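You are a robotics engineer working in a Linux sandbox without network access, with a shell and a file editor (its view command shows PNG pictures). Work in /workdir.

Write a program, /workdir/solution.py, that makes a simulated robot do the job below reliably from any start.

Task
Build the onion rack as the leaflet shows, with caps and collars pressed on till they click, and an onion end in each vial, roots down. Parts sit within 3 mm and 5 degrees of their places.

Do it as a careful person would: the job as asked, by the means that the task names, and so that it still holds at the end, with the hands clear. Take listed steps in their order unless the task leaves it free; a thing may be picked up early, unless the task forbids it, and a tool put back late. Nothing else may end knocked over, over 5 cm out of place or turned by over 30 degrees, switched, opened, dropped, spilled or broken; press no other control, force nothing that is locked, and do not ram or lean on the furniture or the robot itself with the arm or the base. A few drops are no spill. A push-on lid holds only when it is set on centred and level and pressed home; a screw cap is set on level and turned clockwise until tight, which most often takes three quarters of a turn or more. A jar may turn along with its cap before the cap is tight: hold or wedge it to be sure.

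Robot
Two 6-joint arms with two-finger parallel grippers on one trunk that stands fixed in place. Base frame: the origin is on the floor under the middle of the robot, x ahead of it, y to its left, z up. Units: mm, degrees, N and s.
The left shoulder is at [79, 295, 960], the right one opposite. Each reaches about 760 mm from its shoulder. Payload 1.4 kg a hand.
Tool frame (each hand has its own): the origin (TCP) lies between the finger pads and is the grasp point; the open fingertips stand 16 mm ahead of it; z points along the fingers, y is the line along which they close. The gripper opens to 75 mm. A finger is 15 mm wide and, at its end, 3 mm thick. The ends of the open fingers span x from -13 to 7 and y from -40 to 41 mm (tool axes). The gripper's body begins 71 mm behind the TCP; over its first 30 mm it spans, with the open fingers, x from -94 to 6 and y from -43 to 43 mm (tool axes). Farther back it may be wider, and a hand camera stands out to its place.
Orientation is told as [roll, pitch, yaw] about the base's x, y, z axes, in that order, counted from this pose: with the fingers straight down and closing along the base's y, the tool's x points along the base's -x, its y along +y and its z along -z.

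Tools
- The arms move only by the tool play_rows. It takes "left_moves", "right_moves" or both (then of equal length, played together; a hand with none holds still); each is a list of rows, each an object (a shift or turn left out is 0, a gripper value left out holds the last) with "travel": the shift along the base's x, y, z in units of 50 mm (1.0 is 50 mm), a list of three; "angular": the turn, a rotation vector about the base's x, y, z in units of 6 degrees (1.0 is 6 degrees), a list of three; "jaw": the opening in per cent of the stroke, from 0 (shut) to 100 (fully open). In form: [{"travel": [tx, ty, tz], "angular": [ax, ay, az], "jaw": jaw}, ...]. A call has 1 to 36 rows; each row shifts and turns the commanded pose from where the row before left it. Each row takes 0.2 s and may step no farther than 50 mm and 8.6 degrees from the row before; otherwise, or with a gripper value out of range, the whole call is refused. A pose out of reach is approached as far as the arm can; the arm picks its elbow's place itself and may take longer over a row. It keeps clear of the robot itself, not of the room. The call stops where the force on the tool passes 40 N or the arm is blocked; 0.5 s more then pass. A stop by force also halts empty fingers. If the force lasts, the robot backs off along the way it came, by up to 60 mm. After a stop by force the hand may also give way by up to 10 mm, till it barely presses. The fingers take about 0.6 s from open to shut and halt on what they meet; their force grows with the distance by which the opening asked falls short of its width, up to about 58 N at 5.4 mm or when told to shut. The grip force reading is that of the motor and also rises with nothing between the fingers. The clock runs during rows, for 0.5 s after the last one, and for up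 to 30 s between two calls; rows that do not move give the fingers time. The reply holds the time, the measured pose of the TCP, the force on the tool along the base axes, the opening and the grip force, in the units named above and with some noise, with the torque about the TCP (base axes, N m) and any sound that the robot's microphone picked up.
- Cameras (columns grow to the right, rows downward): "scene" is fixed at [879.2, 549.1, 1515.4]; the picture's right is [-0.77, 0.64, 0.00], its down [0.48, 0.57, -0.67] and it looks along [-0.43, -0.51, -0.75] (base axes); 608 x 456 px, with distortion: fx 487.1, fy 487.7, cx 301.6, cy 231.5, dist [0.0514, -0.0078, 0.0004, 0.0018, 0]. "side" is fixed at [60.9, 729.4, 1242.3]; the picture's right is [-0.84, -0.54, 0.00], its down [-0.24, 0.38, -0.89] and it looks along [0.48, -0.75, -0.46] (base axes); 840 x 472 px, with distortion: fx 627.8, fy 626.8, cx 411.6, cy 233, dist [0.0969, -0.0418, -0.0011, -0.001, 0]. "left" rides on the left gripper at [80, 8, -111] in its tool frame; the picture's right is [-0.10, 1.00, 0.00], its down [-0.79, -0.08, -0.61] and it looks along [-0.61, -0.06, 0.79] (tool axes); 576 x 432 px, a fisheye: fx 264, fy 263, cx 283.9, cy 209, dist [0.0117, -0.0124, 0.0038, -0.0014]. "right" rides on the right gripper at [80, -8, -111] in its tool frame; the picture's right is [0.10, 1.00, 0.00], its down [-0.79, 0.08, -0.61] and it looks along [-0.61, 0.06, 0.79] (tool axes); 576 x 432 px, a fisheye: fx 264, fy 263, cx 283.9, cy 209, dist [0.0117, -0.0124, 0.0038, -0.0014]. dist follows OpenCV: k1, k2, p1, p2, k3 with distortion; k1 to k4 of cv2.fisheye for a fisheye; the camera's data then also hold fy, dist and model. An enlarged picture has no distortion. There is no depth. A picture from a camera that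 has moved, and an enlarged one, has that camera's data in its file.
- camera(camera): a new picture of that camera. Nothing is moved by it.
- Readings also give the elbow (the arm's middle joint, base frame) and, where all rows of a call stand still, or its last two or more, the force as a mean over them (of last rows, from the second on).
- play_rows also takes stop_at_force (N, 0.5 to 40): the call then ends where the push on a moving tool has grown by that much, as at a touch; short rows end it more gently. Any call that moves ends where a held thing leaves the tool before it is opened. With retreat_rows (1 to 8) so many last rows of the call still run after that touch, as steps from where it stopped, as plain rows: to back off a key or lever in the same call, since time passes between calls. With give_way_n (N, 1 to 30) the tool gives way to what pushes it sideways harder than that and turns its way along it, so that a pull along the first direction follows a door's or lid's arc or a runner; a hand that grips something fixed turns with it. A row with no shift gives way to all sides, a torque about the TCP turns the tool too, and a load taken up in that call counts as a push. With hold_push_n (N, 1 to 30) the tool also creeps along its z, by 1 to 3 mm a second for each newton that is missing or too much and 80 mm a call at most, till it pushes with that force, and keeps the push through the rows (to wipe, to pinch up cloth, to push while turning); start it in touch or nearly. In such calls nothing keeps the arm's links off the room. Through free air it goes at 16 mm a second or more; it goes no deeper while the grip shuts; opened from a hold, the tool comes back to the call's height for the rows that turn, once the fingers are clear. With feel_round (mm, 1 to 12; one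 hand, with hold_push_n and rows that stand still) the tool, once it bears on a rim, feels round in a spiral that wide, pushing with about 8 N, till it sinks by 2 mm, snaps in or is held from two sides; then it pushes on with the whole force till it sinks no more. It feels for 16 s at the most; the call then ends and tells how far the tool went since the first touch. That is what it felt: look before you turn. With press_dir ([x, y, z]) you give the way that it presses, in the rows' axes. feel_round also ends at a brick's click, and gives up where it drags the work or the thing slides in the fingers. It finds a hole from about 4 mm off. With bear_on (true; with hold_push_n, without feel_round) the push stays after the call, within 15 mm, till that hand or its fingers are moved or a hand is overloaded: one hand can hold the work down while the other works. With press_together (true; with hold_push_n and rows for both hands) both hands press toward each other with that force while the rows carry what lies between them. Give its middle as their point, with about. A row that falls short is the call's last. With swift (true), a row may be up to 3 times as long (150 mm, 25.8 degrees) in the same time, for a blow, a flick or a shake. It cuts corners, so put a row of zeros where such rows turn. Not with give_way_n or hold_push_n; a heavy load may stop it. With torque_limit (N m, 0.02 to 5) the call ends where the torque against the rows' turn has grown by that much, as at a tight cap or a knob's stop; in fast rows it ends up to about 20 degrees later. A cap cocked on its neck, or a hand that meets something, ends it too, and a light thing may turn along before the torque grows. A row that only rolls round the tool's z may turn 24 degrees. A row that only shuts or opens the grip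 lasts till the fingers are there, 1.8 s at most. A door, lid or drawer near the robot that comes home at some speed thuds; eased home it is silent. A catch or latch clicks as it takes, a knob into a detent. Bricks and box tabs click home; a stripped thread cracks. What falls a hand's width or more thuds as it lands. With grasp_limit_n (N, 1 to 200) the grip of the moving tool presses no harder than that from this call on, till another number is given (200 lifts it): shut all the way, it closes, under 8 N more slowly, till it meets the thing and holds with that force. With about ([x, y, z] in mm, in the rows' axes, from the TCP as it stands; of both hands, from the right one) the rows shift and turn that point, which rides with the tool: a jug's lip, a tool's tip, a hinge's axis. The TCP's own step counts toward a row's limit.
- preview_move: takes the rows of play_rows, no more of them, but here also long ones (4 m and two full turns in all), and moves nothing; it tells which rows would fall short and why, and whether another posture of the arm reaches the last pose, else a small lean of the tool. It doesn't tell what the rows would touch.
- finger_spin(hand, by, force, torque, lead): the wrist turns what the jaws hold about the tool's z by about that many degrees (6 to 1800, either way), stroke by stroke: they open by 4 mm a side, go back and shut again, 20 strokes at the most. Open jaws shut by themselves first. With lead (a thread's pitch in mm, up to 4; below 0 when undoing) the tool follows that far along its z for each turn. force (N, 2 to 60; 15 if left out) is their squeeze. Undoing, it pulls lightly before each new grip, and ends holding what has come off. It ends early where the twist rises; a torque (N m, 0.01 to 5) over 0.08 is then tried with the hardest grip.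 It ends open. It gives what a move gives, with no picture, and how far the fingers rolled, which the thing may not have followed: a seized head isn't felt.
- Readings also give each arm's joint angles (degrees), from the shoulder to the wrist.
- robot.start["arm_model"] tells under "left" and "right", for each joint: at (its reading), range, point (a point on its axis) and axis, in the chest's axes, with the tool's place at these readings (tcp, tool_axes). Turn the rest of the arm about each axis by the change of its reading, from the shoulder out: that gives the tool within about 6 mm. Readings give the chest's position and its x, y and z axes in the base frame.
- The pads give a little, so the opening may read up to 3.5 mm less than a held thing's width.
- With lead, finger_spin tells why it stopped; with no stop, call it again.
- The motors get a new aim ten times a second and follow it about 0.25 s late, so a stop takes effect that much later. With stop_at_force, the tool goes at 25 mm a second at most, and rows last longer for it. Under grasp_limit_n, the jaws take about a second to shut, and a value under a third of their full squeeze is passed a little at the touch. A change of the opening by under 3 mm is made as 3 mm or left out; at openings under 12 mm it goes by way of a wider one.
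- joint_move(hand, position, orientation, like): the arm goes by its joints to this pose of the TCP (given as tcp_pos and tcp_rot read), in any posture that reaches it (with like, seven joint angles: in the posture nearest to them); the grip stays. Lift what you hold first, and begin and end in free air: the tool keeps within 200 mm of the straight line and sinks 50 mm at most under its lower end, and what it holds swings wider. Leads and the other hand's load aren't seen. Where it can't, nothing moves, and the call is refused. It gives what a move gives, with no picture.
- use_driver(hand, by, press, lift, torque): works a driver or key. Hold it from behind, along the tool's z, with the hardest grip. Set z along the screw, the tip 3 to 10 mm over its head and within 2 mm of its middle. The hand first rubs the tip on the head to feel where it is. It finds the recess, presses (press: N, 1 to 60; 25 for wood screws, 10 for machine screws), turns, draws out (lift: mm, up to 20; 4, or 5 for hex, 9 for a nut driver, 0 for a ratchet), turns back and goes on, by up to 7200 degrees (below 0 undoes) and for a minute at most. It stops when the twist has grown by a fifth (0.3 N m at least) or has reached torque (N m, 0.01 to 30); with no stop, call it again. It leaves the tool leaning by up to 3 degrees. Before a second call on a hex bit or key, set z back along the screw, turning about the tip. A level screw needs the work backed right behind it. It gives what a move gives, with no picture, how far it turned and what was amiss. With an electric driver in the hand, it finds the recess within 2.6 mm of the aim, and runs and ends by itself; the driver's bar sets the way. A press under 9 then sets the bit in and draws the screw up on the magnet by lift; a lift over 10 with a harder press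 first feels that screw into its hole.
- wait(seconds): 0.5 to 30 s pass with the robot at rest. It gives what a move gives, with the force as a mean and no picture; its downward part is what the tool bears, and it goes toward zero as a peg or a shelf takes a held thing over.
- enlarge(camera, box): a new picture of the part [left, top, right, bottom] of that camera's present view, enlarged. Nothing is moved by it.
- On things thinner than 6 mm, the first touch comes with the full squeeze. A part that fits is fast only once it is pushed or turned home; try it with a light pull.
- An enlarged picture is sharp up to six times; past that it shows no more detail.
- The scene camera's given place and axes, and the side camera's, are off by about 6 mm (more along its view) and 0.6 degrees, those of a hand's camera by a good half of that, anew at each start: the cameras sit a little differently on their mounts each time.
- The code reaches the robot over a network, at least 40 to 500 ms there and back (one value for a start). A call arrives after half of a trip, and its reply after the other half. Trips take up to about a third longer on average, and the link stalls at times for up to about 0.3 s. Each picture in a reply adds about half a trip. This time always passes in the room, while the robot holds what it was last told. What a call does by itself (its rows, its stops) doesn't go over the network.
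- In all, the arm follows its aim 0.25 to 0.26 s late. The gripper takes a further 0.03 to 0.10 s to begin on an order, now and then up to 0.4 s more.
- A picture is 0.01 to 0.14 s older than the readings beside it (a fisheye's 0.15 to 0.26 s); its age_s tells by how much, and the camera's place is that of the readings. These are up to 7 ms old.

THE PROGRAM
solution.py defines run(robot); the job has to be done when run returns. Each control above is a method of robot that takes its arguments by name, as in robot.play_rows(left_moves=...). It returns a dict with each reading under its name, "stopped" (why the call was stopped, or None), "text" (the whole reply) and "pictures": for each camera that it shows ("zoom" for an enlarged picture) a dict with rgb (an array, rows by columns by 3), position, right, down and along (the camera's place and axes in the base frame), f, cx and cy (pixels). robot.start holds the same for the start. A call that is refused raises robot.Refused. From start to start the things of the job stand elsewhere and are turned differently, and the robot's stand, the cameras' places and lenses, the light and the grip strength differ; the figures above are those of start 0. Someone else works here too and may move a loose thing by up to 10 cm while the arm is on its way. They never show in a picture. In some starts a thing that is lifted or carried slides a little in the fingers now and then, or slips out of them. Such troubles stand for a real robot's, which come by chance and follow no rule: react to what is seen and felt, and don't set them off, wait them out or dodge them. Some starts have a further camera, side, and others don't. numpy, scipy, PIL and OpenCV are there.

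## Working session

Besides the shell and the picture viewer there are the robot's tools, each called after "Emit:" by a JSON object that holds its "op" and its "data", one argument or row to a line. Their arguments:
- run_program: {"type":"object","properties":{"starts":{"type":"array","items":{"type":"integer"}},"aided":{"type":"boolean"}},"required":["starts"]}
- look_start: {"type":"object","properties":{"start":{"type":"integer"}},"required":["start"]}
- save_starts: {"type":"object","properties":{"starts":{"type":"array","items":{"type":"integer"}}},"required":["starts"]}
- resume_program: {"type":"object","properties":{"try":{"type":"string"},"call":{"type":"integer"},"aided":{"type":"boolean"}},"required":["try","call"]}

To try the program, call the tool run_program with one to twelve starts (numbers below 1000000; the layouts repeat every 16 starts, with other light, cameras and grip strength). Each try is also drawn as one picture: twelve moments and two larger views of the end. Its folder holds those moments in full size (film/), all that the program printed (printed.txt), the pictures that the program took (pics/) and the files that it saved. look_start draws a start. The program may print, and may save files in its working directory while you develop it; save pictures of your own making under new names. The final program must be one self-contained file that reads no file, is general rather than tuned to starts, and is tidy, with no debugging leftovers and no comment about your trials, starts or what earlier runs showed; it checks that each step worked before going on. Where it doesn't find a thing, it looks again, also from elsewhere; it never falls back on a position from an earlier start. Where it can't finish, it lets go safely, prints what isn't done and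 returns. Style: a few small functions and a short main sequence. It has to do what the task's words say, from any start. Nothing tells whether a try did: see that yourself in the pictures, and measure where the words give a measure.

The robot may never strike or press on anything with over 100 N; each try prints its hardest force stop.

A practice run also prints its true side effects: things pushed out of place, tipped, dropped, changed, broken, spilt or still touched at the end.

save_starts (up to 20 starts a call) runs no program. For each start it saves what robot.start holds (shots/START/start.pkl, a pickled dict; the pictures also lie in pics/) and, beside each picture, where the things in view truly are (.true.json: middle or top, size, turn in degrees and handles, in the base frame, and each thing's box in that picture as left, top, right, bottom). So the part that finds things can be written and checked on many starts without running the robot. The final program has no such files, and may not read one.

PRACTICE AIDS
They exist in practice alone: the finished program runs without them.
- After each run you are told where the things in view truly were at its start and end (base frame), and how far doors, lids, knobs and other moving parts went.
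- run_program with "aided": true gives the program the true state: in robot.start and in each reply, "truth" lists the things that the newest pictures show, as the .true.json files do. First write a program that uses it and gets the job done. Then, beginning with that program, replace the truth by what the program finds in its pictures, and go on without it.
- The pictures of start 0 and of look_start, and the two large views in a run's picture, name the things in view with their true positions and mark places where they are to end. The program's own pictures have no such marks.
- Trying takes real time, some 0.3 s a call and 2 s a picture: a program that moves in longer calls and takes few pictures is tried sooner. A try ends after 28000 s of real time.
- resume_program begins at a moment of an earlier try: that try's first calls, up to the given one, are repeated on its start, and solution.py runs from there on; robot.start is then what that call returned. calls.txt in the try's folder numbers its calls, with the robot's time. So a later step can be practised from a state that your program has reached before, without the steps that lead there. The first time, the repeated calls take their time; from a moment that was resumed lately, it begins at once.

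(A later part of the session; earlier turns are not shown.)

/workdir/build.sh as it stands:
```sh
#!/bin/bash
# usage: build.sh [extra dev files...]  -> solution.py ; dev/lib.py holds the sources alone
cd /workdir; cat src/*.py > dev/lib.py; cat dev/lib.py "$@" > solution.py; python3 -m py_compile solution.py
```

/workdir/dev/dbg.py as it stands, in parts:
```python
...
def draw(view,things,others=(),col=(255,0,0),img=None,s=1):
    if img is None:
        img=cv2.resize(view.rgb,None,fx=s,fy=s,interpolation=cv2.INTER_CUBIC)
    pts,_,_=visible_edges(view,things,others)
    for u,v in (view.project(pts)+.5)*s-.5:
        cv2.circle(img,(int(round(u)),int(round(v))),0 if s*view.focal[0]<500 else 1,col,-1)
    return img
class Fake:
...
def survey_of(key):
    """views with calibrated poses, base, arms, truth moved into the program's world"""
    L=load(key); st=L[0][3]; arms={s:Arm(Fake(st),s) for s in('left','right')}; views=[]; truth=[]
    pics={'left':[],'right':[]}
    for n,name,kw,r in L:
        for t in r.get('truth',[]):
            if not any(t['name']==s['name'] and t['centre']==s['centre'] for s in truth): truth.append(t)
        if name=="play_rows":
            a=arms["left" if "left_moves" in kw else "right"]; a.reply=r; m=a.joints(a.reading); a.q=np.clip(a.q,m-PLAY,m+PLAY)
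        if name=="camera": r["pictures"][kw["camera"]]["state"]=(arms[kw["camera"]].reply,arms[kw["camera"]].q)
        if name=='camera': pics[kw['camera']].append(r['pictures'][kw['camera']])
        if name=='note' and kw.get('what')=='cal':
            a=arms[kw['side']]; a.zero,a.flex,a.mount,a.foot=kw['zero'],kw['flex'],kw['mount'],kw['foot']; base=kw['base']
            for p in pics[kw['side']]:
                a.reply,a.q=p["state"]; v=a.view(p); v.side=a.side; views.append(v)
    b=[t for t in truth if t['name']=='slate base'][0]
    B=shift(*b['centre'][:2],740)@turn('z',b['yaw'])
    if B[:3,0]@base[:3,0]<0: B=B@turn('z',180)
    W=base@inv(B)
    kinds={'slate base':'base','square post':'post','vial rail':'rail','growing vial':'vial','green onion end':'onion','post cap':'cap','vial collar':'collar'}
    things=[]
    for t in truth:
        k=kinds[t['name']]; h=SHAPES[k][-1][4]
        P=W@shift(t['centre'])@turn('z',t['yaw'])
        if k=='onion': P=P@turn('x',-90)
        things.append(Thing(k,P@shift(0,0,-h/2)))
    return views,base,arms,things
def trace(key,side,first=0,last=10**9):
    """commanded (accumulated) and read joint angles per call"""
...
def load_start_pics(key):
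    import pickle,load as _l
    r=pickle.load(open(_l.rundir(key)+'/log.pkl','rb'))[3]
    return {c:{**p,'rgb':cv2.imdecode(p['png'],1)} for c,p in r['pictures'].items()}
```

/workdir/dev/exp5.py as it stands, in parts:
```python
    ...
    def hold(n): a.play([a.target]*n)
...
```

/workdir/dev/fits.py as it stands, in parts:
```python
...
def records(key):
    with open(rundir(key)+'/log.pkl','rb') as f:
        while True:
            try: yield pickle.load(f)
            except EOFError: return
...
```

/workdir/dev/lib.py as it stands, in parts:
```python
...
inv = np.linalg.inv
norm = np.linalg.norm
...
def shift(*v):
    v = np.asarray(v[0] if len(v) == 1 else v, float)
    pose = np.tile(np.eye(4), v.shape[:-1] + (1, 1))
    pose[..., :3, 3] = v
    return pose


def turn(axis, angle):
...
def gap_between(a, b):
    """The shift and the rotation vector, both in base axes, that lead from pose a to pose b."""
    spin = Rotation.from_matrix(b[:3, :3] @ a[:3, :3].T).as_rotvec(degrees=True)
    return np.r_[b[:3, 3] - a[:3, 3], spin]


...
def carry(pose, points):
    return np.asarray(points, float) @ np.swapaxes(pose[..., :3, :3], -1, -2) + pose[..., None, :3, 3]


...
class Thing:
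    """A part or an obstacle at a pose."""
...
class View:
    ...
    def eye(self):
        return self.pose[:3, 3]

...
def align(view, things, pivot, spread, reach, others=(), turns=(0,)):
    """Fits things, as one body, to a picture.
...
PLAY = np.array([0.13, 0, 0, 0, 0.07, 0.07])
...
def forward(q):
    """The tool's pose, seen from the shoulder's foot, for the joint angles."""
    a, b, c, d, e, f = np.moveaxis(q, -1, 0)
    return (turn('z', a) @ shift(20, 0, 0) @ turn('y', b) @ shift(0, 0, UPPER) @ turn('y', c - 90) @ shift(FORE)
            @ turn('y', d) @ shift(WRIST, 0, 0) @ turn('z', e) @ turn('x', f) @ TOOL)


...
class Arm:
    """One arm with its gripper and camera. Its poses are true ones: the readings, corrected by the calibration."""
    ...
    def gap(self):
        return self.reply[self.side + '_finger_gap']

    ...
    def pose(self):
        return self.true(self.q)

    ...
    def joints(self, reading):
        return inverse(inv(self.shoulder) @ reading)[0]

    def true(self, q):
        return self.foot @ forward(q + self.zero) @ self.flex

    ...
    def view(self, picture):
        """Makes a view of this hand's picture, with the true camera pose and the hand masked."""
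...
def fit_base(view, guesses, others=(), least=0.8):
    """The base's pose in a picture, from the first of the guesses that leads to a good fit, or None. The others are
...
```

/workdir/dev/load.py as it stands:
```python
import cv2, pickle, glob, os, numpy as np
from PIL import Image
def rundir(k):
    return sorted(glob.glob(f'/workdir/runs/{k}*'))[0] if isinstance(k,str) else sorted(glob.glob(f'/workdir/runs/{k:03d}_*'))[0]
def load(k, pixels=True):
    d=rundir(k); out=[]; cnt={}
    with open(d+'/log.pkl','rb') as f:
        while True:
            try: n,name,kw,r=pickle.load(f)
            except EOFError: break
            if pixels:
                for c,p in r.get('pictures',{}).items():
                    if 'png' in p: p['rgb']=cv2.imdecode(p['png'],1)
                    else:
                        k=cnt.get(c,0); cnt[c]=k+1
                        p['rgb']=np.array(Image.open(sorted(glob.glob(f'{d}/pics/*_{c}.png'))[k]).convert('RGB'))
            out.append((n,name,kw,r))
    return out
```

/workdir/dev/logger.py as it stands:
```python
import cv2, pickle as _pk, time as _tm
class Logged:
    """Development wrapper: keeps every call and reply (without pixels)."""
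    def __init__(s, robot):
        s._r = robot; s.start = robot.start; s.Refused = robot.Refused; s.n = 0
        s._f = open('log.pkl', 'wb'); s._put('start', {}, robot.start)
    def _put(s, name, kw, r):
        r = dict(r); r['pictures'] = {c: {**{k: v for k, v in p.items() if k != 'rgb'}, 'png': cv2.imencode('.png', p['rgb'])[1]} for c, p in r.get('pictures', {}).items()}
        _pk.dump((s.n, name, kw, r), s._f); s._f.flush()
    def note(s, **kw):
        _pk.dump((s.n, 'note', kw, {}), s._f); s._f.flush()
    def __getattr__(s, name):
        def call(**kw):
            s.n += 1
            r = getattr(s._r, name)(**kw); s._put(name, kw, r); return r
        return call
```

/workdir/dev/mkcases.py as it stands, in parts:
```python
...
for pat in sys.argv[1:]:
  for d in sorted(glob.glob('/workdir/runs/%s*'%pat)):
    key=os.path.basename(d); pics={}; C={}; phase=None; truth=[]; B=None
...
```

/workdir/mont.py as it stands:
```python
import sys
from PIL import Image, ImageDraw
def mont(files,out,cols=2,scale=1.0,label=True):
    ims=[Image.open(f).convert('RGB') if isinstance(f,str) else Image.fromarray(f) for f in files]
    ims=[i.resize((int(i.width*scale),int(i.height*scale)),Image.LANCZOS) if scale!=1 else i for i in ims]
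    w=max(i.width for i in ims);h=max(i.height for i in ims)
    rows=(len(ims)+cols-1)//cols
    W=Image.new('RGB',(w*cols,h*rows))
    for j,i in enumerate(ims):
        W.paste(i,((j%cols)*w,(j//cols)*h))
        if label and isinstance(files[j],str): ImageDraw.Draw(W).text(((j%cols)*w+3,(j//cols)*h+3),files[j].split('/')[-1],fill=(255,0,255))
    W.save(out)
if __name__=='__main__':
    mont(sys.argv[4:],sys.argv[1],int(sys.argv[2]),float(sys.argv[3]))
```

```bash
cd /workdir/dev && export OMP_NUM_THREADS=1 OPENBLAS_NUM_THREADS=1 && cat > t19.py <<'EOF'
from dbg import *
key,side,lo,hi,word=sys.argv[1],sys.argv[2],int(sys.argv[3]),int(sys.argv[4]),sys.argv[5]
L=load(key,pixels=False); a=Arm(Fake({**L[0][3],'pictures':load_start_pics(key)}),side); c=None; prev=None
for n,name,kw,r in L[1:]:
    if name=='note' and kw.get('what')=='cal' and kw['side']==side:
        a.zero,a.flex,a.mount,a.foot=kw['zero'],kw['flex'],kw['mount'],kw['foot']; base=kw['base']; print('zero',a.zero,'flex',gap_between(np.eye(4),a.flex))
    for t in r.get('truth',[]):
        if t['name']=='slate base': b=t
    if name=='play_rows' and side+'_moves' in kw:
        a.reply=r; q=a.joints(a.reading)
        if lo<=n<=hi:
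            B=shift(*b['centre'][:2],740)@turn('z',b['yaw'])
            if B[:3,0]@base[:3,0]<0: B=B@turn('z',180)
            T=a.true(q); P=[carry(base@inv(B),[t['centre']])[0] for t in r['truth'] if word in t['name']]
            if not P: continue
            p=min(P,key=lambda p:norm(p-T[:3,3]))
            if c is None: c=carry(inv(T),[p])[0]
            print(n,'res',(p-carry(T,[c])[0]).round(1),'dq',(q-prev).round(1),'q',q.round(0),'F',r[side+'_ft_force'])
        prev=q
EOF
python3 t19.py 017_start37 left 74 120 post
```

```text
zero [-0.01 -0.66 -0.82 -1.77 -0.83  2.17] flex [-0.62 -0.22 -0.68 -0.28 -0.01  0.1 ]
74 res [-0. -0.  0.] dq [-0.1 -3.8 -1.9  6.3  0.3 -0.3] q [-17.  22. 118.  23. -17.  36.] F [-0.1, 0.8, -2.9]
75 res [ 1.   1.2 -3.7] dq [ -6.9  28.1 -52.7  11.4  22.  -55.4] q [-24.  51.  65.  35.   5. -20.] F [1.2, 0.2, 1.8]
77 res [-1.1 -0.9 -3.2] dq [ 0.7  4.  -3.6  2.  -0.5 -0.1] q [-23.  55.  61.  37.   5. -20.] F [-6.1, 2.2, 0.0]
79 res [-1.1 -0.6 -4.2] dq [ 0.1  1.4 -1.3  0.3 -0.9  1.5] q [-23.  56.  60.  37.   4. -18.] F [-7.7, 2.9, 1.4]
80 res [-0.4 -0.6 -3.5] dq [ 0.3  0.4  0.2 -0.8 -0.   0.2] q [-23.  56.  60.  36.   4. -18.] F [-2.0, 0.0, 1.2]
81 res [ 4.8  3.5 -6.1] dq [ -1.5   8.9 -19.3  16.5   2.7   0.7] q [-24.  65.  41.  53.   6. -17.] F [-5.9, 2.4, 6.0]
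82 res [ 5.2  4.5 -9.2] dq [-0.1  0.3 -2.6  1.7 -0.5 -0.1] q [-25.  66.  38.  54.   6. -17.] F [-1.8, 1.3, 0.1]
83 res [ 6.3  5.9 -9. ] dq [-0.1  0.5 -0.9  0.3  0.   0. ] q [-25.  66.  37.  55.   6. -17.] F [-8.5, 4.5, -0.6]
84 res [-0.6 -0.8 -3.8] dq [  1.9 -10.4  20.6 -14.9  -2.8  -0.3] q [-23.  56.  58.  40.   3. -18.] F [7.2, -4.5, -0.5]
86 res [ 0.3  1.8 -4.1] dq [-0.3 -0.4  1.5 -1.8  0.4 -0.4] q [-23.  55.  60.  38.   3. -18.] F [6.5, -2.3, 0.0]
88 res [ 0.   1.5 -4. ] dq [-0.  -0.1  1.  -2.   0.  -0.2] q [-23.  55.  61.  36.   3. -18.] F [3.3, -0.4, 1.7]
89 res [ 0.4  2.  -3.2] dq [-0.3  0.6  0.9 -0.8  0.3  0.1] q [-23.  56.  62.  35.   4. -18.] F [-5.4, 2.9, 0.0]
90 res [ 3.7  4.4 -6.5] dq [ -1.   10.3 -19.5  16.9   2.7   0.3] q [-24.  66.  42.  52.   6. -18.] F [1.5, -1.5, 2.4]
91 res [ 3.7  4.4 -6.6] dq [ 0. -0. -0.  0.  0.  0.] q [-24.  66.  42.  52.   6. -18.] F [2.5, -0.9, 1.8]
92 res [ 3.6  2.6 -6.9] dq [ 0.1  0.7 -1.6  1.4  0.2  0. ] q [-24.  67.  40.  54.   7. -18.] F [8.1, -5.0, 3.1]
93 res [ 2.8  2.  -7.4] dq [ 0.1 -0.7  1.5 -1.   0.  -0.1] q [-24.  66.  42.  53.   7. -18.] F [11.5, -5.4, 3.9]
94 res [ 2.8  1.9 -8.1] dq [ 0.1 -0.2 -0.9  1.  -0.6 -0.2] q [-24.  66.  41.  54.   6. -18.] F [12.2, -6.9, -0.1]
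95 res [ 6.3  3.7 -9.5] dq [-0.2 -0.  -4.7  4.  -0.  -0.1] q [-24.  66.  36.  58.   6. -18.] F [1.3, -0.8, -0.4]
96 res [ 1.5  2.3 -4.2] dq [-2.1 -5.7 12.7 -9.4  8.2  1.7] q [-26.  60.  49.  48.  14. -17.] F [8.5, -3.7, -0.7]
98 res [ 1.3  2.9 -4.3] dq [-0.3  0.2 -0.9  0.   0.1 -0.2] q [-27.  61.  48.  48.  14. -17.] F [-5.6, 3.4, -1.0]
100 res [ 1.9  1.1 -5.6] dq [ 0.2  1.9 -2.2  0.8 -0.2 -0.1] q [-26.  62.  46.  49.  14. -17.] F [-7.3, 2.2, -0.3]
101 res [ 0.3 -0.  -4.7] dq [ 0.1  0.3  1.3 -1.4  0.1 -0.2] q [-26.  63.  47.  48.  14. -17.] F [0.4, -0.3, 1.9]
102 res [ 6.6  2.8 -9.4] dq [  2.    5.7 -13.4  11.1  -7.7  -0.6] q [-24.  68.  34.  59.   6. -18.] F [-3.0, -0.9, 6.2]
103 res [  8.8   7.2 -12.1] dq [-0.4  1.4 -3.3  1.9  0.   0.2] q [-25.  70.  30.  61.   7. -17.] F [12.2, -5.8, 0.6]
104 res [ 12.    7.5 -13.3] dq [-0.2  1.5 -5.1  3.3  0.2  0.1] q [-25.  71.  25.  64.   7. -17.] F [-8.0, 3.0, 0.3]
105 res [-0.4 -0.5 -4.3] dq [  2.4 -14.1  30.  -20.8  -3.9  -0.8] q [-23.  57.  55.  43.   3. -18.] F [6.9, -2.4, -0.3]
107 res [ 0.6  2.2 -3.7] dq [-0.3 -0.   0.5 -1.7  0.   0. ] q [-23.  57.  56.  42.   3. -18.] F [1.8, -0.4, -0.5]
109 res [ 0.5  2.7 -3.7] dq [-0.1  0.2 -0.4 -0.4 -0.1  0.1] q [-23.  57.  56.  41.   3. -18.] F [-6.4, 3.4, -0.8]
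110 res [ 0.3  2.8 -4.1] dq [-0.   1.3  0.1 -0.9 -0.   0.3] q [-23.  59.  56.  40.   3. -18.] F [-7.0, 2.8, -0.3]
111 res [ 7.4  5.9 -9.9] dq [ -1.5  12.2 -24.   20.2   3.7  -0.7] q [-25.  71.  32.  61.   6. -18.] F [4.6, -3.6, 4.5]
112 res [  9.    7.9 -11.7] dq [-0.3  1.  -2.4  1.7 -0.  -0.2] q [-25.  72.  29.  62.   6. -19.] F [-3.0, 1.5, -0.1]
113 res [ 12.7   9.5 -13.5] dq [-0.3  0.3 -5.3  4.6 -0.2 -0. ] q [-25.  72.  24.  67.   6. -19.] F [-2.4, 0.7, -1.5]
114 res [ 0.2 -0.7 -4.9] dq [  2.6 -13.5  28.3 -22.2  -3.3   1. ] q [-22.  59.  52.  45.   3. -18.] F [8.5, -5.1, -0.5]
116 res [ 1.6  2.7 -4.8] dq [-0.3 -0.3  1.  -1.  -0.3 -0.4] q [-23.  58.  53.  44.   3. -18.] F [7.2, -3.5, -0.8]
118 res [ 0.5  1.7 -4.5] dq [-0.4 -0.1  1.9 -2.1 -0.1  0.4] q [-23.  58.  55.  42.   2. -18.] F [6.9, -1.8, 0.2]
119 res [-0.6 -1.3 -3.9] dq [ 0.3  0.5 -0.6  0.3  0.2 -0.1] q [-23.  59.  54.  42.   3. -18.] F [-7.4, 3.0, 1.1]
120 res [  8.6   5.1 -11. ] dq [ -1.3  13.  -24.8  20.1   3.1  -0.6] q [-24.  72.  30.  62.   6. -19.] F [4.7, -2.7, 3.9]
```

```bash
cd /workdir/dev && export OMP_NUM_THREADS=1 OPENBLAS_NUM_THREADS=1 && cat > t20.py <<'EOF'
from dbg import *
for n,path,q,r,kw in trace('017_start37','left',107,114):
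    if path is not None: print(n,'cmd',path[-1].round(1),'read',q.round(1), r['left_joint angles'], r['left_tcp_pos'],r['right_tcp_pos'],[(t['centre'],t['tilt']) for t in r['truth'] if 'post' in t['name'] and 'cap' not in t['name']])
EOF
python3 t20.py; python3 fits.py 017_start37:106,108,115 3 1.0
```

```text
107 cmd [-23.1  57.1  55.8  41.2   2.3 -18. ] read [-22.9  57.2  55.9  41.6   2.7 -18.1] [22.9, 57.3, 0.0, 55.8, 41.7, 92.7, 18.2] [569.9, 78.3, 826.7] [257.6, -371.7, 1002.0] [([539.0, -186.0, 794.0], 0), ([569.0, 76.0, 819.0], 7)]
109 cmd [-23.3  58.   54.6  40.8   2.3 -17.5] read [-23.   57.4  55.5  41.2   2.6 -18.1] [23.0, 57.5, 0.0, 55.3, 41.4, 92.6, 18.0] [572.0, 75.8, 827.5] [257.6, -371.7, 1002.0] [([539.0, -186.0, 794.0], 0), ([571.0, 74.0, 820.0], 7)]
110 cmd [-23.3  59.   55.7  40.    2.6 -17.3] read [-23.1  58.6  55.6  40.3   2.6 -17.8] [23.0, 58.8, 0.0, 55.3, 40.6, 92.6, 17.8] [572.1, 75.8, 816.1] [257.6, -371.7, 1002.0] [([539.0, -186.0, 794.0], 0), ([571.0, 74.0, 808.0], 7)]
111 cmd [-24.5  71.3  33.   58.1   6.2 -17.8] read [-24.5  70.8  31.6  60.5   6.3 -18.4] [24.5, 70.8, 0.0, 31.5, 60.5, 96.3, 18.4] [564.6, 74.7, 810.6] [257.5, -371.7, 1002.0] [([539.0, -186.0, 794.0], 0), ([569.0, 77.0, 795.0], 4)]
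112 cmd [-24.8  69.9  31.   60.7   5.9 -18.7] read [-24.8  71.8  29.2  62.2   6.3 -18.7] [24.8, 71.9, 0.0, 28.9, 62.4, 96.3, 18.7] [563.2, 71.7, 812.5] [257.5, -371.7, 1002.0] [([539.0, -186.0, 794.0], 0), ([569.0, 76.0, 795.0], 4)]
113 cmd [-25.1  71.8  22.7  67.3   5.9 -18.9] read [-25.1  72.1  23.9  66.9   6.1 -18.7] [25.1, 72.3, 0.0, 23.3, 67.2, 96.1, 18.7] [562.0, 69.0, 833.2] [257.5, -371.7, 1002.0] [([539.0, -186.0, 794.0], 0), ([571.0, 75.0, 814.0], 4)]
114 cmd [-22.4  57.2  52.2  44.5   2.4 -17.4] read [-22.5  58.6  52.1  44.7   2.8 -17.7] [22.5, 58.7, 0.0, 51.9, 44.8, 92.7, 17.7] [573.5, 81.9, 831.0] [257.5, -371.7, 1002.0] [([539.0, -186.0, 794.0], 0), ([572.0, 77.0, 822.0], 6)]
```

View /tmp/m1.png

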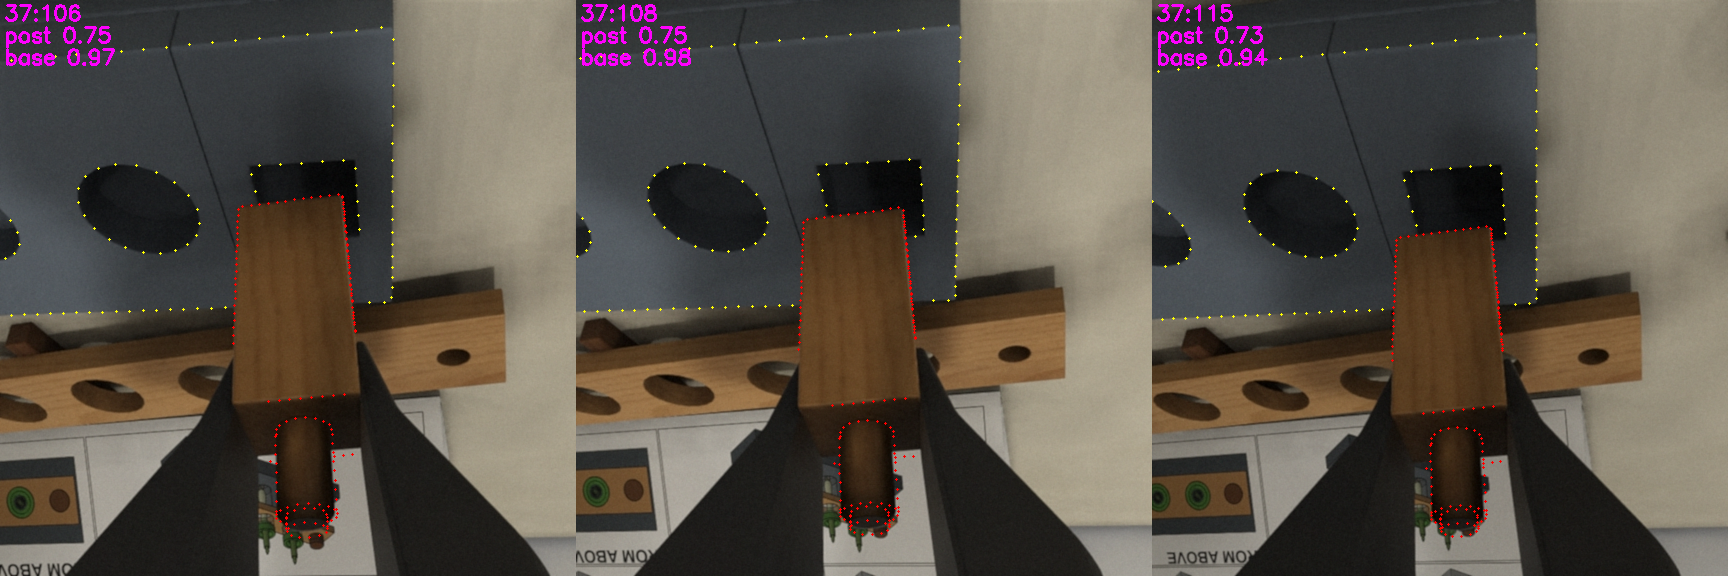

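```bash
cd /workdir/dev && export OMP_NUM_THREADS=1 OPENBLAS_NUM_THREADS=1 && cat > t21.py <<'EOF'
"""collects (q, true centre of the held part) for calls in which a part hangs free in the hand"""
from dbg import *
from fits import records
import pickle,glob,os
KN={'post':'square post','rail':'vial rail','vial':'growing vial','onion':'green onion end','cap':'post cap','collar':'vial collar'}
out=[]
for d in sorted(glob.glob('/workdir/runs/%s*'%sys.argv[1])):
    key=os.path.basename(d); arms=None; hold=None; S=dict(key=key,cal={},holds=[])
    for n,name,kw,r in records(key):
        if name=='start': arms={s:Arm(Fake({**r,'pictures':load_start_pics(key)}),s) for s in('left','right')}
        for t in r.get('truth',[]):
            if t['name']=='slate base': b=t
        if name=='note' and kw.get('what')=='cal':
            B=shift(*b['centre'][:2],740)@turn('z',b['yaw'])
            if B[:3,0]@kw['base'][:3,0]<0: B=B@turn('z',180)
            S['cal'][kw['side']]={**kw,'W':kw['base']@inv(B),'shoulder':arms[kw['side']].shoulder}
        if name=='play_rows':
            side='left' if 'left_moves' in kw else 'right'; a=arms[side]; a.reply=r; m=a.joints(a.reading); a.q=np.clip(a.q,m-PLAY,m+PLAY); last=r
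            if hold is not None and (r[side+'_finger_gap']>hold['gap']+3 or r[side+'_finger_gap']<3): hold=None
        def add():
            T=[t for t in last.get('truth',[]) if t['name']==KN[hold['kind']]]
            if T:
                t=min(T,key=lambda t:norm(np.subtract(t['centre'],last[side+'_tcp_pos'])))
                if norm(np.subtract(t['centre'],last[side+'_tcp_pos']))<70: hold['rows'].append((n,a.q.copy(),m,np.array(t['centre']),t['tilt'],t['yaw'],last[side+'_ft_force'],len(kw.get(side+'_moves',[]))))
        if name=='play_rows' and hold is not None: add()
        if name=='note' and kw.get('what')=='say':
            w=kw['text'].split()
            if w[0]=='PLAN': kind=w[1]
            if w[0]=='picked:': hold=dict(kind=kind,side=side,gap=last[side+'_finger_gap'],rows=[],contact=[]); S['holds'].append(hold); add()
            if w[0] in('enter','sink','press') and hold: hold['contact'].append(n)
    out.append(S)
pickle.dump(out,open('/tmp/holds.pkl','wb'))
for S in out:
    print(S['key'],*['%s%s'%(s[0],c['zero'].round(1)) for s,c in S['cal'].items()])
    for h in S['holds']:
        c=S['cal'][h['side']]; R=[r for r in h['rows'] if not h['contact'] or r[0]<h['contact'][0]]
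        if len(R)<3 or h['kind']=='onion': continue
        T=[c['foot']@forward(r[1]+c['zero'])@c['flex'] for r in R]; P=[carry(c['W'],[r[3]])[0] for r in R]
        k=carry(inv(T[0]),[P[0]])[0]; e=P[-1]-carry(T[-1],[k])[0]
        if norm(e)>7: print('   ',R[0][0],h['kind'],h['side'][0],R[0][1].round(0),R[-1][1].round(0),e.round(0))
EOF
python3 t21.py 017
```

```text
017_start32 l[-0.   0.6 -1.   0.7  1.3 -3.5] r[-0.  -0.2 -0.  -0.2 -1.1  0.5]
017_start33 l[-0.  -0.2  0.   1.2 -0.1 -2.3] r[ 0.   0.4 -0.6  5.2  0.6  0.3]
    121 rail r [26. 67. 45. 45. -8. 17.] [ 33.  25. 102.  30. -13.  33.] [ 8. -5.  3.]
    373 cap r [ 44.  71.  35.  44. -11.  21.] [ 14.   7. 126.  13.  -4.   4.] [11. -4.  4.]
    610 collar r [-1. 61. 56. 40. -0. -3.] [ 28.  22. 103.  31.  -1.  -1.] [ 7. -1.  2.]
017_start34 l[-0.   1.3 -0.7 -1.6  1.5 -0.6] r[-0.   0.   0.1 -1.2  0.1  0.2]
    71 post l [-16.  53.  77.   2.  32. -24.] [-58.  62.  63. -10.   9.  -5.] [ 5.  6. -2.]
017_start35 l[ 0.   0.7 -2.  -0.3  1.9 -0.4] r[ 0.  -0.1 -0.4  1.  -2.4  0.3]
    289 vial r [63. 67. 40. 29. -1.  3.] [ 47.  17. 133.  -6. -29.  38.] [ 0. -2.  7.]
    422 collar l [-37.  51.  56.  47.  -4.   5.] [-38.  51.  60.  43.  -4.   5.] [ 2.  1. 10.]
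017_start36 l[-0.   0.9 -0.4  4.1  0.1  4. ] r[-0.   0.  -0.3  0.8 -1.3 -0.5]
    78 post l [  3.  19. 132. -10. -34.  34.] [-53.  60.  62.   2. -25.  20.] [ 3.  4. -5.]
    366 vial r [62. 57. 50. 46.  1.  2.] [ 22.   6. 118.  22.   2.   1.] [0. 2. 7.]
    395 vial r [68. 68. 30. 49.  2. -1.] [ 11.  -0. 126.  16.  13. -17.] [-0.  1.  9.]
    560 collar l [-68.  65.  50.  28.  -2.  -3.] [-43.  28.  96.  18.  -3.  -0.] [-0. -2.  7.]
017_start37 l[-0.  -0.7 -0.8 -1.8 -0.8  2.2] r[ 0.   0.2 -0.6 -2.   0.  -0.1]
    244 rail r [ 22.  79.  27.  32. -12.  12.] [22. 55. 53. 55. -9. 27.] [2. 5. 8.]
    288 cap r [45. 74. 46.  8. -4.  3.] [ 13.  25. 118. -15.   0.  -1.] [1. 3. 8.]
    440 vial l [ 16.  12. 129.   5. -23.  26.] [-36.  49.  61.  23.  -8.   4.] [ 5.  1. -6.]
017_start38 l[ 0.   1.  -0.7 -0.8  1.3 -2.6] r[-0.  -0.6  0.8  1.  -0.6  3. ]
    410 vial r [70. 63. 44. 31.  1. -1.] [ 31.  16. 111.   8.  11. -14.] [-3.  2. 11.]
    599 collar r [45. 58. 39. 64.  1. -4.] [45. 57. 45. 58.  1. -4.] [-3.  0. 24.]
017_start39 l[ 0.  -0.5  0.7  3.6  1.5 -4.1] r[-0.   1.1 -2.3 -3.  -1.9  1.6]
    91 rail l [-33.  78.  23.  51.  15. -29.] [-38.  35.  89.  28.  11. -23.] [ 6. -8.  5.]
```

```bash
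cd /workdir && cp solution.py /tmp/solution_dev.py && cat dev/logger.py > solution.py && cat >> solution.py <<'EOF'
import numpy as np
def run(robot):
    robot = Logged(robot)
    def show(r):
        p = [(t['centre'], t['tilt']) for t in r.get('truth', []) if t['name'] == 'square post' and t['centre'][1] > 0]
        print(r['left_tcp_pos'], r['left_tcp_rot'], r['left_joint angles'], r['left_ft_force'], p, p and np.subtract(p[0][0], r['left_tcp_pos']).round(0))
        robot.camera(camera='left')
    show(robot.play_rows(left_moves=[{'travel': [0, 0, 0]}] * 3))
    show(robot.play_rows(left_moves=[{'travel': [0, 0, 0.1]}] * 2 + [{}] * 2))
    for k in range(4):
        show(robot.play_rows(left_moves=[{'travel': [-0.09, 0.04, 0.03]}] * 2 + [{}] * 2))
    for k in range(4):
        show(robot.play_rows(left_moves=[{'travel': [0.09, -0.04, 0]}] * 2 + [{}] * 2))
    for k in range(3):
        show(robot.play_rows(left_moves=[{'angular': [-0.15, -0.17, 0]}] * 2 + [{}] * 2))
    for k in range(3):
        show(robot.play_rows(left_moves=[{'angular': [0.15, 0.17, 0]}] * 2 + [{}] * 2))
EOF
```

```text
(no output)
```

Emit:
{"op": "resume_program", "data": {
  "try": "017_start37",
  "call": 113,
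  "aided": true
}}

```text
start 37: the program ran to its end; ended at 220 s after 32 calls; force stops 0; side effects: on post1 is still touched; picture: runs/018_start37/film.png
truly, at the start (base frame, mm): slate base middle [553.0, -55.0, 754.0], turned -96.0 degrees; square post middle [365.0, 12.0, 780.0], turned -158.0 degrees; square post middle [401.0, 169.0, 780.0], turned -149.0 degrees; vial rail middle [669.0, -17.0, 758.0], turned -86.0 degrees; growing vial middle [433.0, 358.0, 784.0], turned -54.0 degrees; green onion end middle [588.0, -259.0, 759.0], turned -90.0 degrees; growing vial middle [457.0, 268.0, 784.0], turned -100.0 degrees; green onion end middle [588.0, -299.0, 759.0], turned -90.0 degrees; growing vial middle [530.0, 283.0, 784.0], turned -86.0 degrees; green onion end middle [588.0, -339.0, 759.0], turned -90.0 degrees; growing vial middle [624.0, 252.0, 784.0], turned 49.0 degrees; green onion end middle [588.0, -379.0, 759.0], turned -90.0 degrees; post cap middle [550.0, 173.0, 749.0], turned -147.0 degrees; post cap middle [616.0, 178.0, 749.0], turned -44.0 degrees; vial collar middle [443.0, -176.0, 749.0], turned -137.0 degrees; vial collar middle [629.0, -486.0, 749.0], turned -112.0 degrees
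truly, at the end (base frame, mm): slate base middle [553.0, -55.0, 754.0], turned -96.0 degrees; square post middle [539.0, -186.0, 794.0], turned 174.0 degrees; square post middle [570.0, 68.0, 846.0], turned -97.0 degrees; vial rail middle [669.0, -17.0, 758.0], turned -86.0 degrees; growing vial middle [433.0, 358.0, 784.0], turned -54.0 degrees; green onion end middle [588.0, -259.0, 759.0], turned -90.0 degrees; growing vial middle [457.0, 268.0, 784.0], turned -100.0 degrees; green onion end middle [588.0, -299.0, 759.0], turned -90.0 degrees; growing vial middle [530.0, 283.0, 784.0], turned -86.0 degrees; green onion end middle [588.0, -339.0, 759.0], turned -90.0 degrees; growing vial middle [624.0, 252.0, 784.0], turned 49.0 degrees; green onion end middle [588.0, -379.0, 759.0], turned -90.0 degrees; post cap middle [550.0, 173.0, 749.0], turned -147.0 degrees; post cap middle [616.0, 178.0, 749.0], turned -44.0 degrees; vial collar middle [443.0, -176.0, 749.0], turned -137.0 degrees; vial collar middle [629.0, -486.0, 749.0], turned -112.0 degrees
[562.0, 69.1, 833.2] [0.1, -18.2, -5.5] [25.1, 72.3, 0.0, 23.3, 67.2, 96.1, 18.7] [-2.0, 1.0, -1.2] [([571.0, 75.0, 814.0], 4)] [  9.   6. -19.]
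[566.3, 68.1, 857.0] [-0.6, -20.0, -5.2] [25.0, 72.6, 0.0, 17.7, 70.6, 96.1, 18.7] [-3.0, 1.3, 1.4] [([577.0, 72.0, 839.0], 2)] [ 11.   4. -18.]
[552.5, 76.3, 841.8] [0.3, -17.5, -5.3] [24.8, 65.9, 0.0, 34.0, 63.6, 96.0, 18.6] [8.5, -3.2, 0.1] [([557.0, 79.0, 826.0], 4)] [  4.   3. -16.]
[544.6, 80.3, 846.6] [0.0, -17.8, -5.3] [24.7, 60.6, 0.0, 43.2, 59.3, 95.9, 18.5] [9.3, -3.9, -0.3] [([545.0, 80.0, 834.0], 4)] [  0.  -0. -13.]
[536.1, 84.3, 849.8] [0.0, -17.7, -5.4] [24.7, 57.0, 0.0, 49.5, 56.8, 95.8, 18.5] [6.9, -2.6, -0.5] [([534.0, 82.0, 839.0], 4)] [ -2.  -2. -11.]
[527.1, 86.8, 853.7] [0.0, -17.8, -5.4] [24.8, 53.5, 0.0, 55.0, 54.6, 95.8, 18.6] [7.5, -3.1, -0.7] [([525.0, 85.0, 843.0], 4)] [ -2.  -2. -11.]
[538.7, 80.9, 869.6] [-0.8, -19.9, -5.2] [24.9, 54.5, 0.0, 49.8, 56.6, 95.8, 18.6] [-7.5, 5.1, -0.8] [([537.0, 79.0, 860.0], 2)] [ -2.  -2. -10.]
[546.6, 76.0, 867.2] [-0.6, -19.6, -5.3] [25.0, 58.9, 0.0, 42.0, 60.3, 95.9, 18.7] [-9.7, 4.4, -1.8] [([547.0, 74.0, 855.0], 2)] [  0.  -2. -12.]
[554.8, 68.0, 865.9] [-0.5, -19.6, -5.6] [25.5, 64.9, 0.0, 30.9, 65.6, 96.0, 18.8] [-7.5, 3.6, -1.6] [([560.0, 69.0, 850.0], 3)] [  5.   1. -16.]
[560.0, 66.1, 865.2] [-0.4, -19.6, -5.5] [25.4, 70.9, 0.0, 18.9, 71.5, 96.1, 18.8] [-3.6, 0.9, -0.3] [([570.0, 69.0, 847.0], 3)] [ 10.   3. -18.]
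[557.3, 72.8, 846.5] [-0.9, -19.3, -4.9] [24.8, 64.3, 0.0, 36.4, 60.8, 95.6, 18.8] [9.7, -4.3, -0.3] [([561.0, 74.0, 832.0], 3)] [  4.   1. -14.]
[559.2, 73.5, 852.0] [-3.1, -22.1, -4.0] [24.3, 58.4, 0.0, 47.0, 52.7, 94.6, 18.8] [9.5, -3.9, -0.2] [([559.0, 72.0, 842.0], 3)] [ -0.  -2. -10.]
[559.5, 71.8, 851.3] [-5.2, -24.3, -3.4] [24.1, 54.8, 0.0, 54.5, 46.1, 93.5, 18.8] [6.6, -2.8, -0.8] [([558.0, 68.0, 843.0], 6)] [-2. -4. -8.]
[562.3, 69.7, 870.1] [-4.8, -24.2, -3.6] [24.3, 55.9, 0.0, 48.1, 51.6, 93.8, 18.8] [-7.2, 4.3, -1.2] [([561.0, 67.0, 862.0], 6)] [-1. -3. -8.]
[560.6, 68.7, 866.2] [-2.6, -21.5, -4.4] [24.8, 61.5, 0.0, 37.7, 59.7, 94.9, 19.0] [-8.9, 4.9, -2.1] [([564.0, 68.0, 853.0], 3)] [  3.  -1. -13.]
[560.1, 66.5, 864.1] [-1.1, -19.2, -5.1] [25.2, 71.5, 0.0, 18.1, 71.9, 95.5, 19.0] [-3.3, 0.7, 0.0] [([570.0, 68.0, 846.0], 3)] [ 10.   2. -18.]
```

```bash
cd /workdir && ./build.sh dev/logger.py dev/hooks.py && cd dev && export OMP_NUM_THREADS=1 OPENBLAS_NUM_THREADS=1 && cat > t22.py <<'EOF'
from dbg import *
from fits import records
import pickle
a=Arm(Fake({**next(records('017_start37'))[3],'pictures':load_start_pics('017_start37')}),'left')
for n,name,kw,r in records('017_start37'):
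    if name=='note' and kw.get('what')=='cal' and kw['side']=='left':
        a.zero,a.flex,a.mount,a.foot=kw['zero'],kw['flex'],kw['mount'],kw['foot']; base=kw['base']; break
ims=[]; out=[]
for n,name,kw,r in load('018_start37'):
    if name=='play_rows': a.reply=r; a.q=a.joints(a.reading)
    if name=='camera':
        v=a.view(r['pictures']['left']); P=fit_base(v,[base],least=0.3)
        cam=base@inv(P)@v.pose; e=gap_between(v.pose@inv(a.mount),cam@inv(a.mount))
        s=align(v,[Thing('base',P)],P,[1]*6,3)[1]
        print(a.q.round(1),'err',e.round(1),'%.2f'%s); ims.append(draw(v,[Thing('base',P)])); out.append((a.q,inv(P)@v.pose))
pickle.dump(out,open('/tmp/probe37.pkl','wb'))
mont(ims[:6],'/tmp/m1.png',3,.9)
r=next(records('017_start37'))[3]; print(r['arm_model']['left'])
EOF
python3 t22.py
```

```text
[-25.1  72.   24.   66.8   6.1 -18.7] err [  9.7   8.3 -10.    0.4   1.    1.3] 0.80
[-25.   70.2  22.5  68.2   6.1 -18.7] err [12.6  5.9 -8.5  0.5  0.8  1.2] 0.85
[-24.8  65.8  34.3  63.5   6.  -18.7] err [ 5.1  5.2 -6.3  0.4  0.6  0.9] 0.78
[-24.7  60.5  43.5  59.2   5.8 -18.6] err [ 0.4  2.1 -2.3  0.3  0.2  0.5] 0.76
[-24.7  56.9  49.6  56.8   5.8 -18.4] err [-1.4  0.7 -0.9  0.2  0.1  0.3] 0.75
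[-24.9  53.4  55.1  54.6   5.8 -18.6] err [-1.2  0.5 -0.5  0.2  0.1  0.2] 0.73
[-24.9  54.4  50.   56.5   5.8 -18.6] err [-1.8  0.5 -0.2  0.2 -0.1  0.3] 0.81
[-25.1  58.7  42.4  60.2   5.9 -18.7] err [ 0.5  0.4 -2.6  0.2  0.2  0.3] 0.82
[-25.5  64.8  31.1  65.5   6.1 -18.8] err [ 5.7  3.1 -7.   0.3  0.5  0.7] 0.84
[-25.5  69.2  22.5  69.7   6.2 -18.9] err [11.5  4.5 -9.1  0.4  0.9  1.1] 0.84
[-24.8  64.2  36.6  60.7   5.6 -18.8] err [ 3.4  4.2 -5.5  0.4  0.6  0.7] 0.79
[-24.3  58.4  47.   52.7   4.6 -18.8] err [-1.6  1.1 -1.3  0.4  0.1  0.4] 0.80
[-24.1  54.7  54.7  46.    3.5 -18.9] err [-2.7 -0.2 -0.9  0.3  0.1  0.2] 0.80
[-24.3  55.9  48.1  51.6   3.8 -18.9] err [-1.9  0.9 -0.9  0.1  0.   0.3] 0.83
[-24.8  61.4  37.9  59.5   4.9 -19. ] err [ 3.   2.7 -4.5  0.2  0.4  0.6] 0.82
[-25.2  69.3  22.5  69.7   5.4 -19. ] err [11.7  3.9 -8.8  0.3  0.9  1. ] 0.83
{'at': [-39.84, 4.69, 0.0, 91.15, 83.6, 90.8, -39.4], 'range': [[-148.0, 173.0], [-88.0, 118.0], [0.0, 0.0], [2.0, 175.0], [-88.0, 88.0], [2.0, 178.0], [-118.0, 118.0]], 'point': [[60.0, 300.0, -40.9], [75.4, 312.8, 0.0], [75.4, 312.8, 0.0], [91.9, 326.6, 263.1], [283.8, 486.7, 297.9], [314.7, 512.5, 224.3], [284.3, 487.8, 188.6]], 'axis': [[0.0, 0.0, -1.0], [-0.6406, 0.7679, 0.0], [0.0, 0.0, 0.0], [-0.6406, 0.7679, 0.0], [-0.6406, 0.7679, 0.0], [0.7678, 0.6406, 0.0099], [0.0013, -0.0171, 0.9999]], 'slides': [False, False, False, False, False, False, False], 'tcp': [240.1, 489.7, 57.7], 'tool_axes': [[-1.0, -0.0078, 0.0012], [-0.0078, 0.9998, 0.0171], [-0.0013, 0.0171, -0.9999]]}
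```

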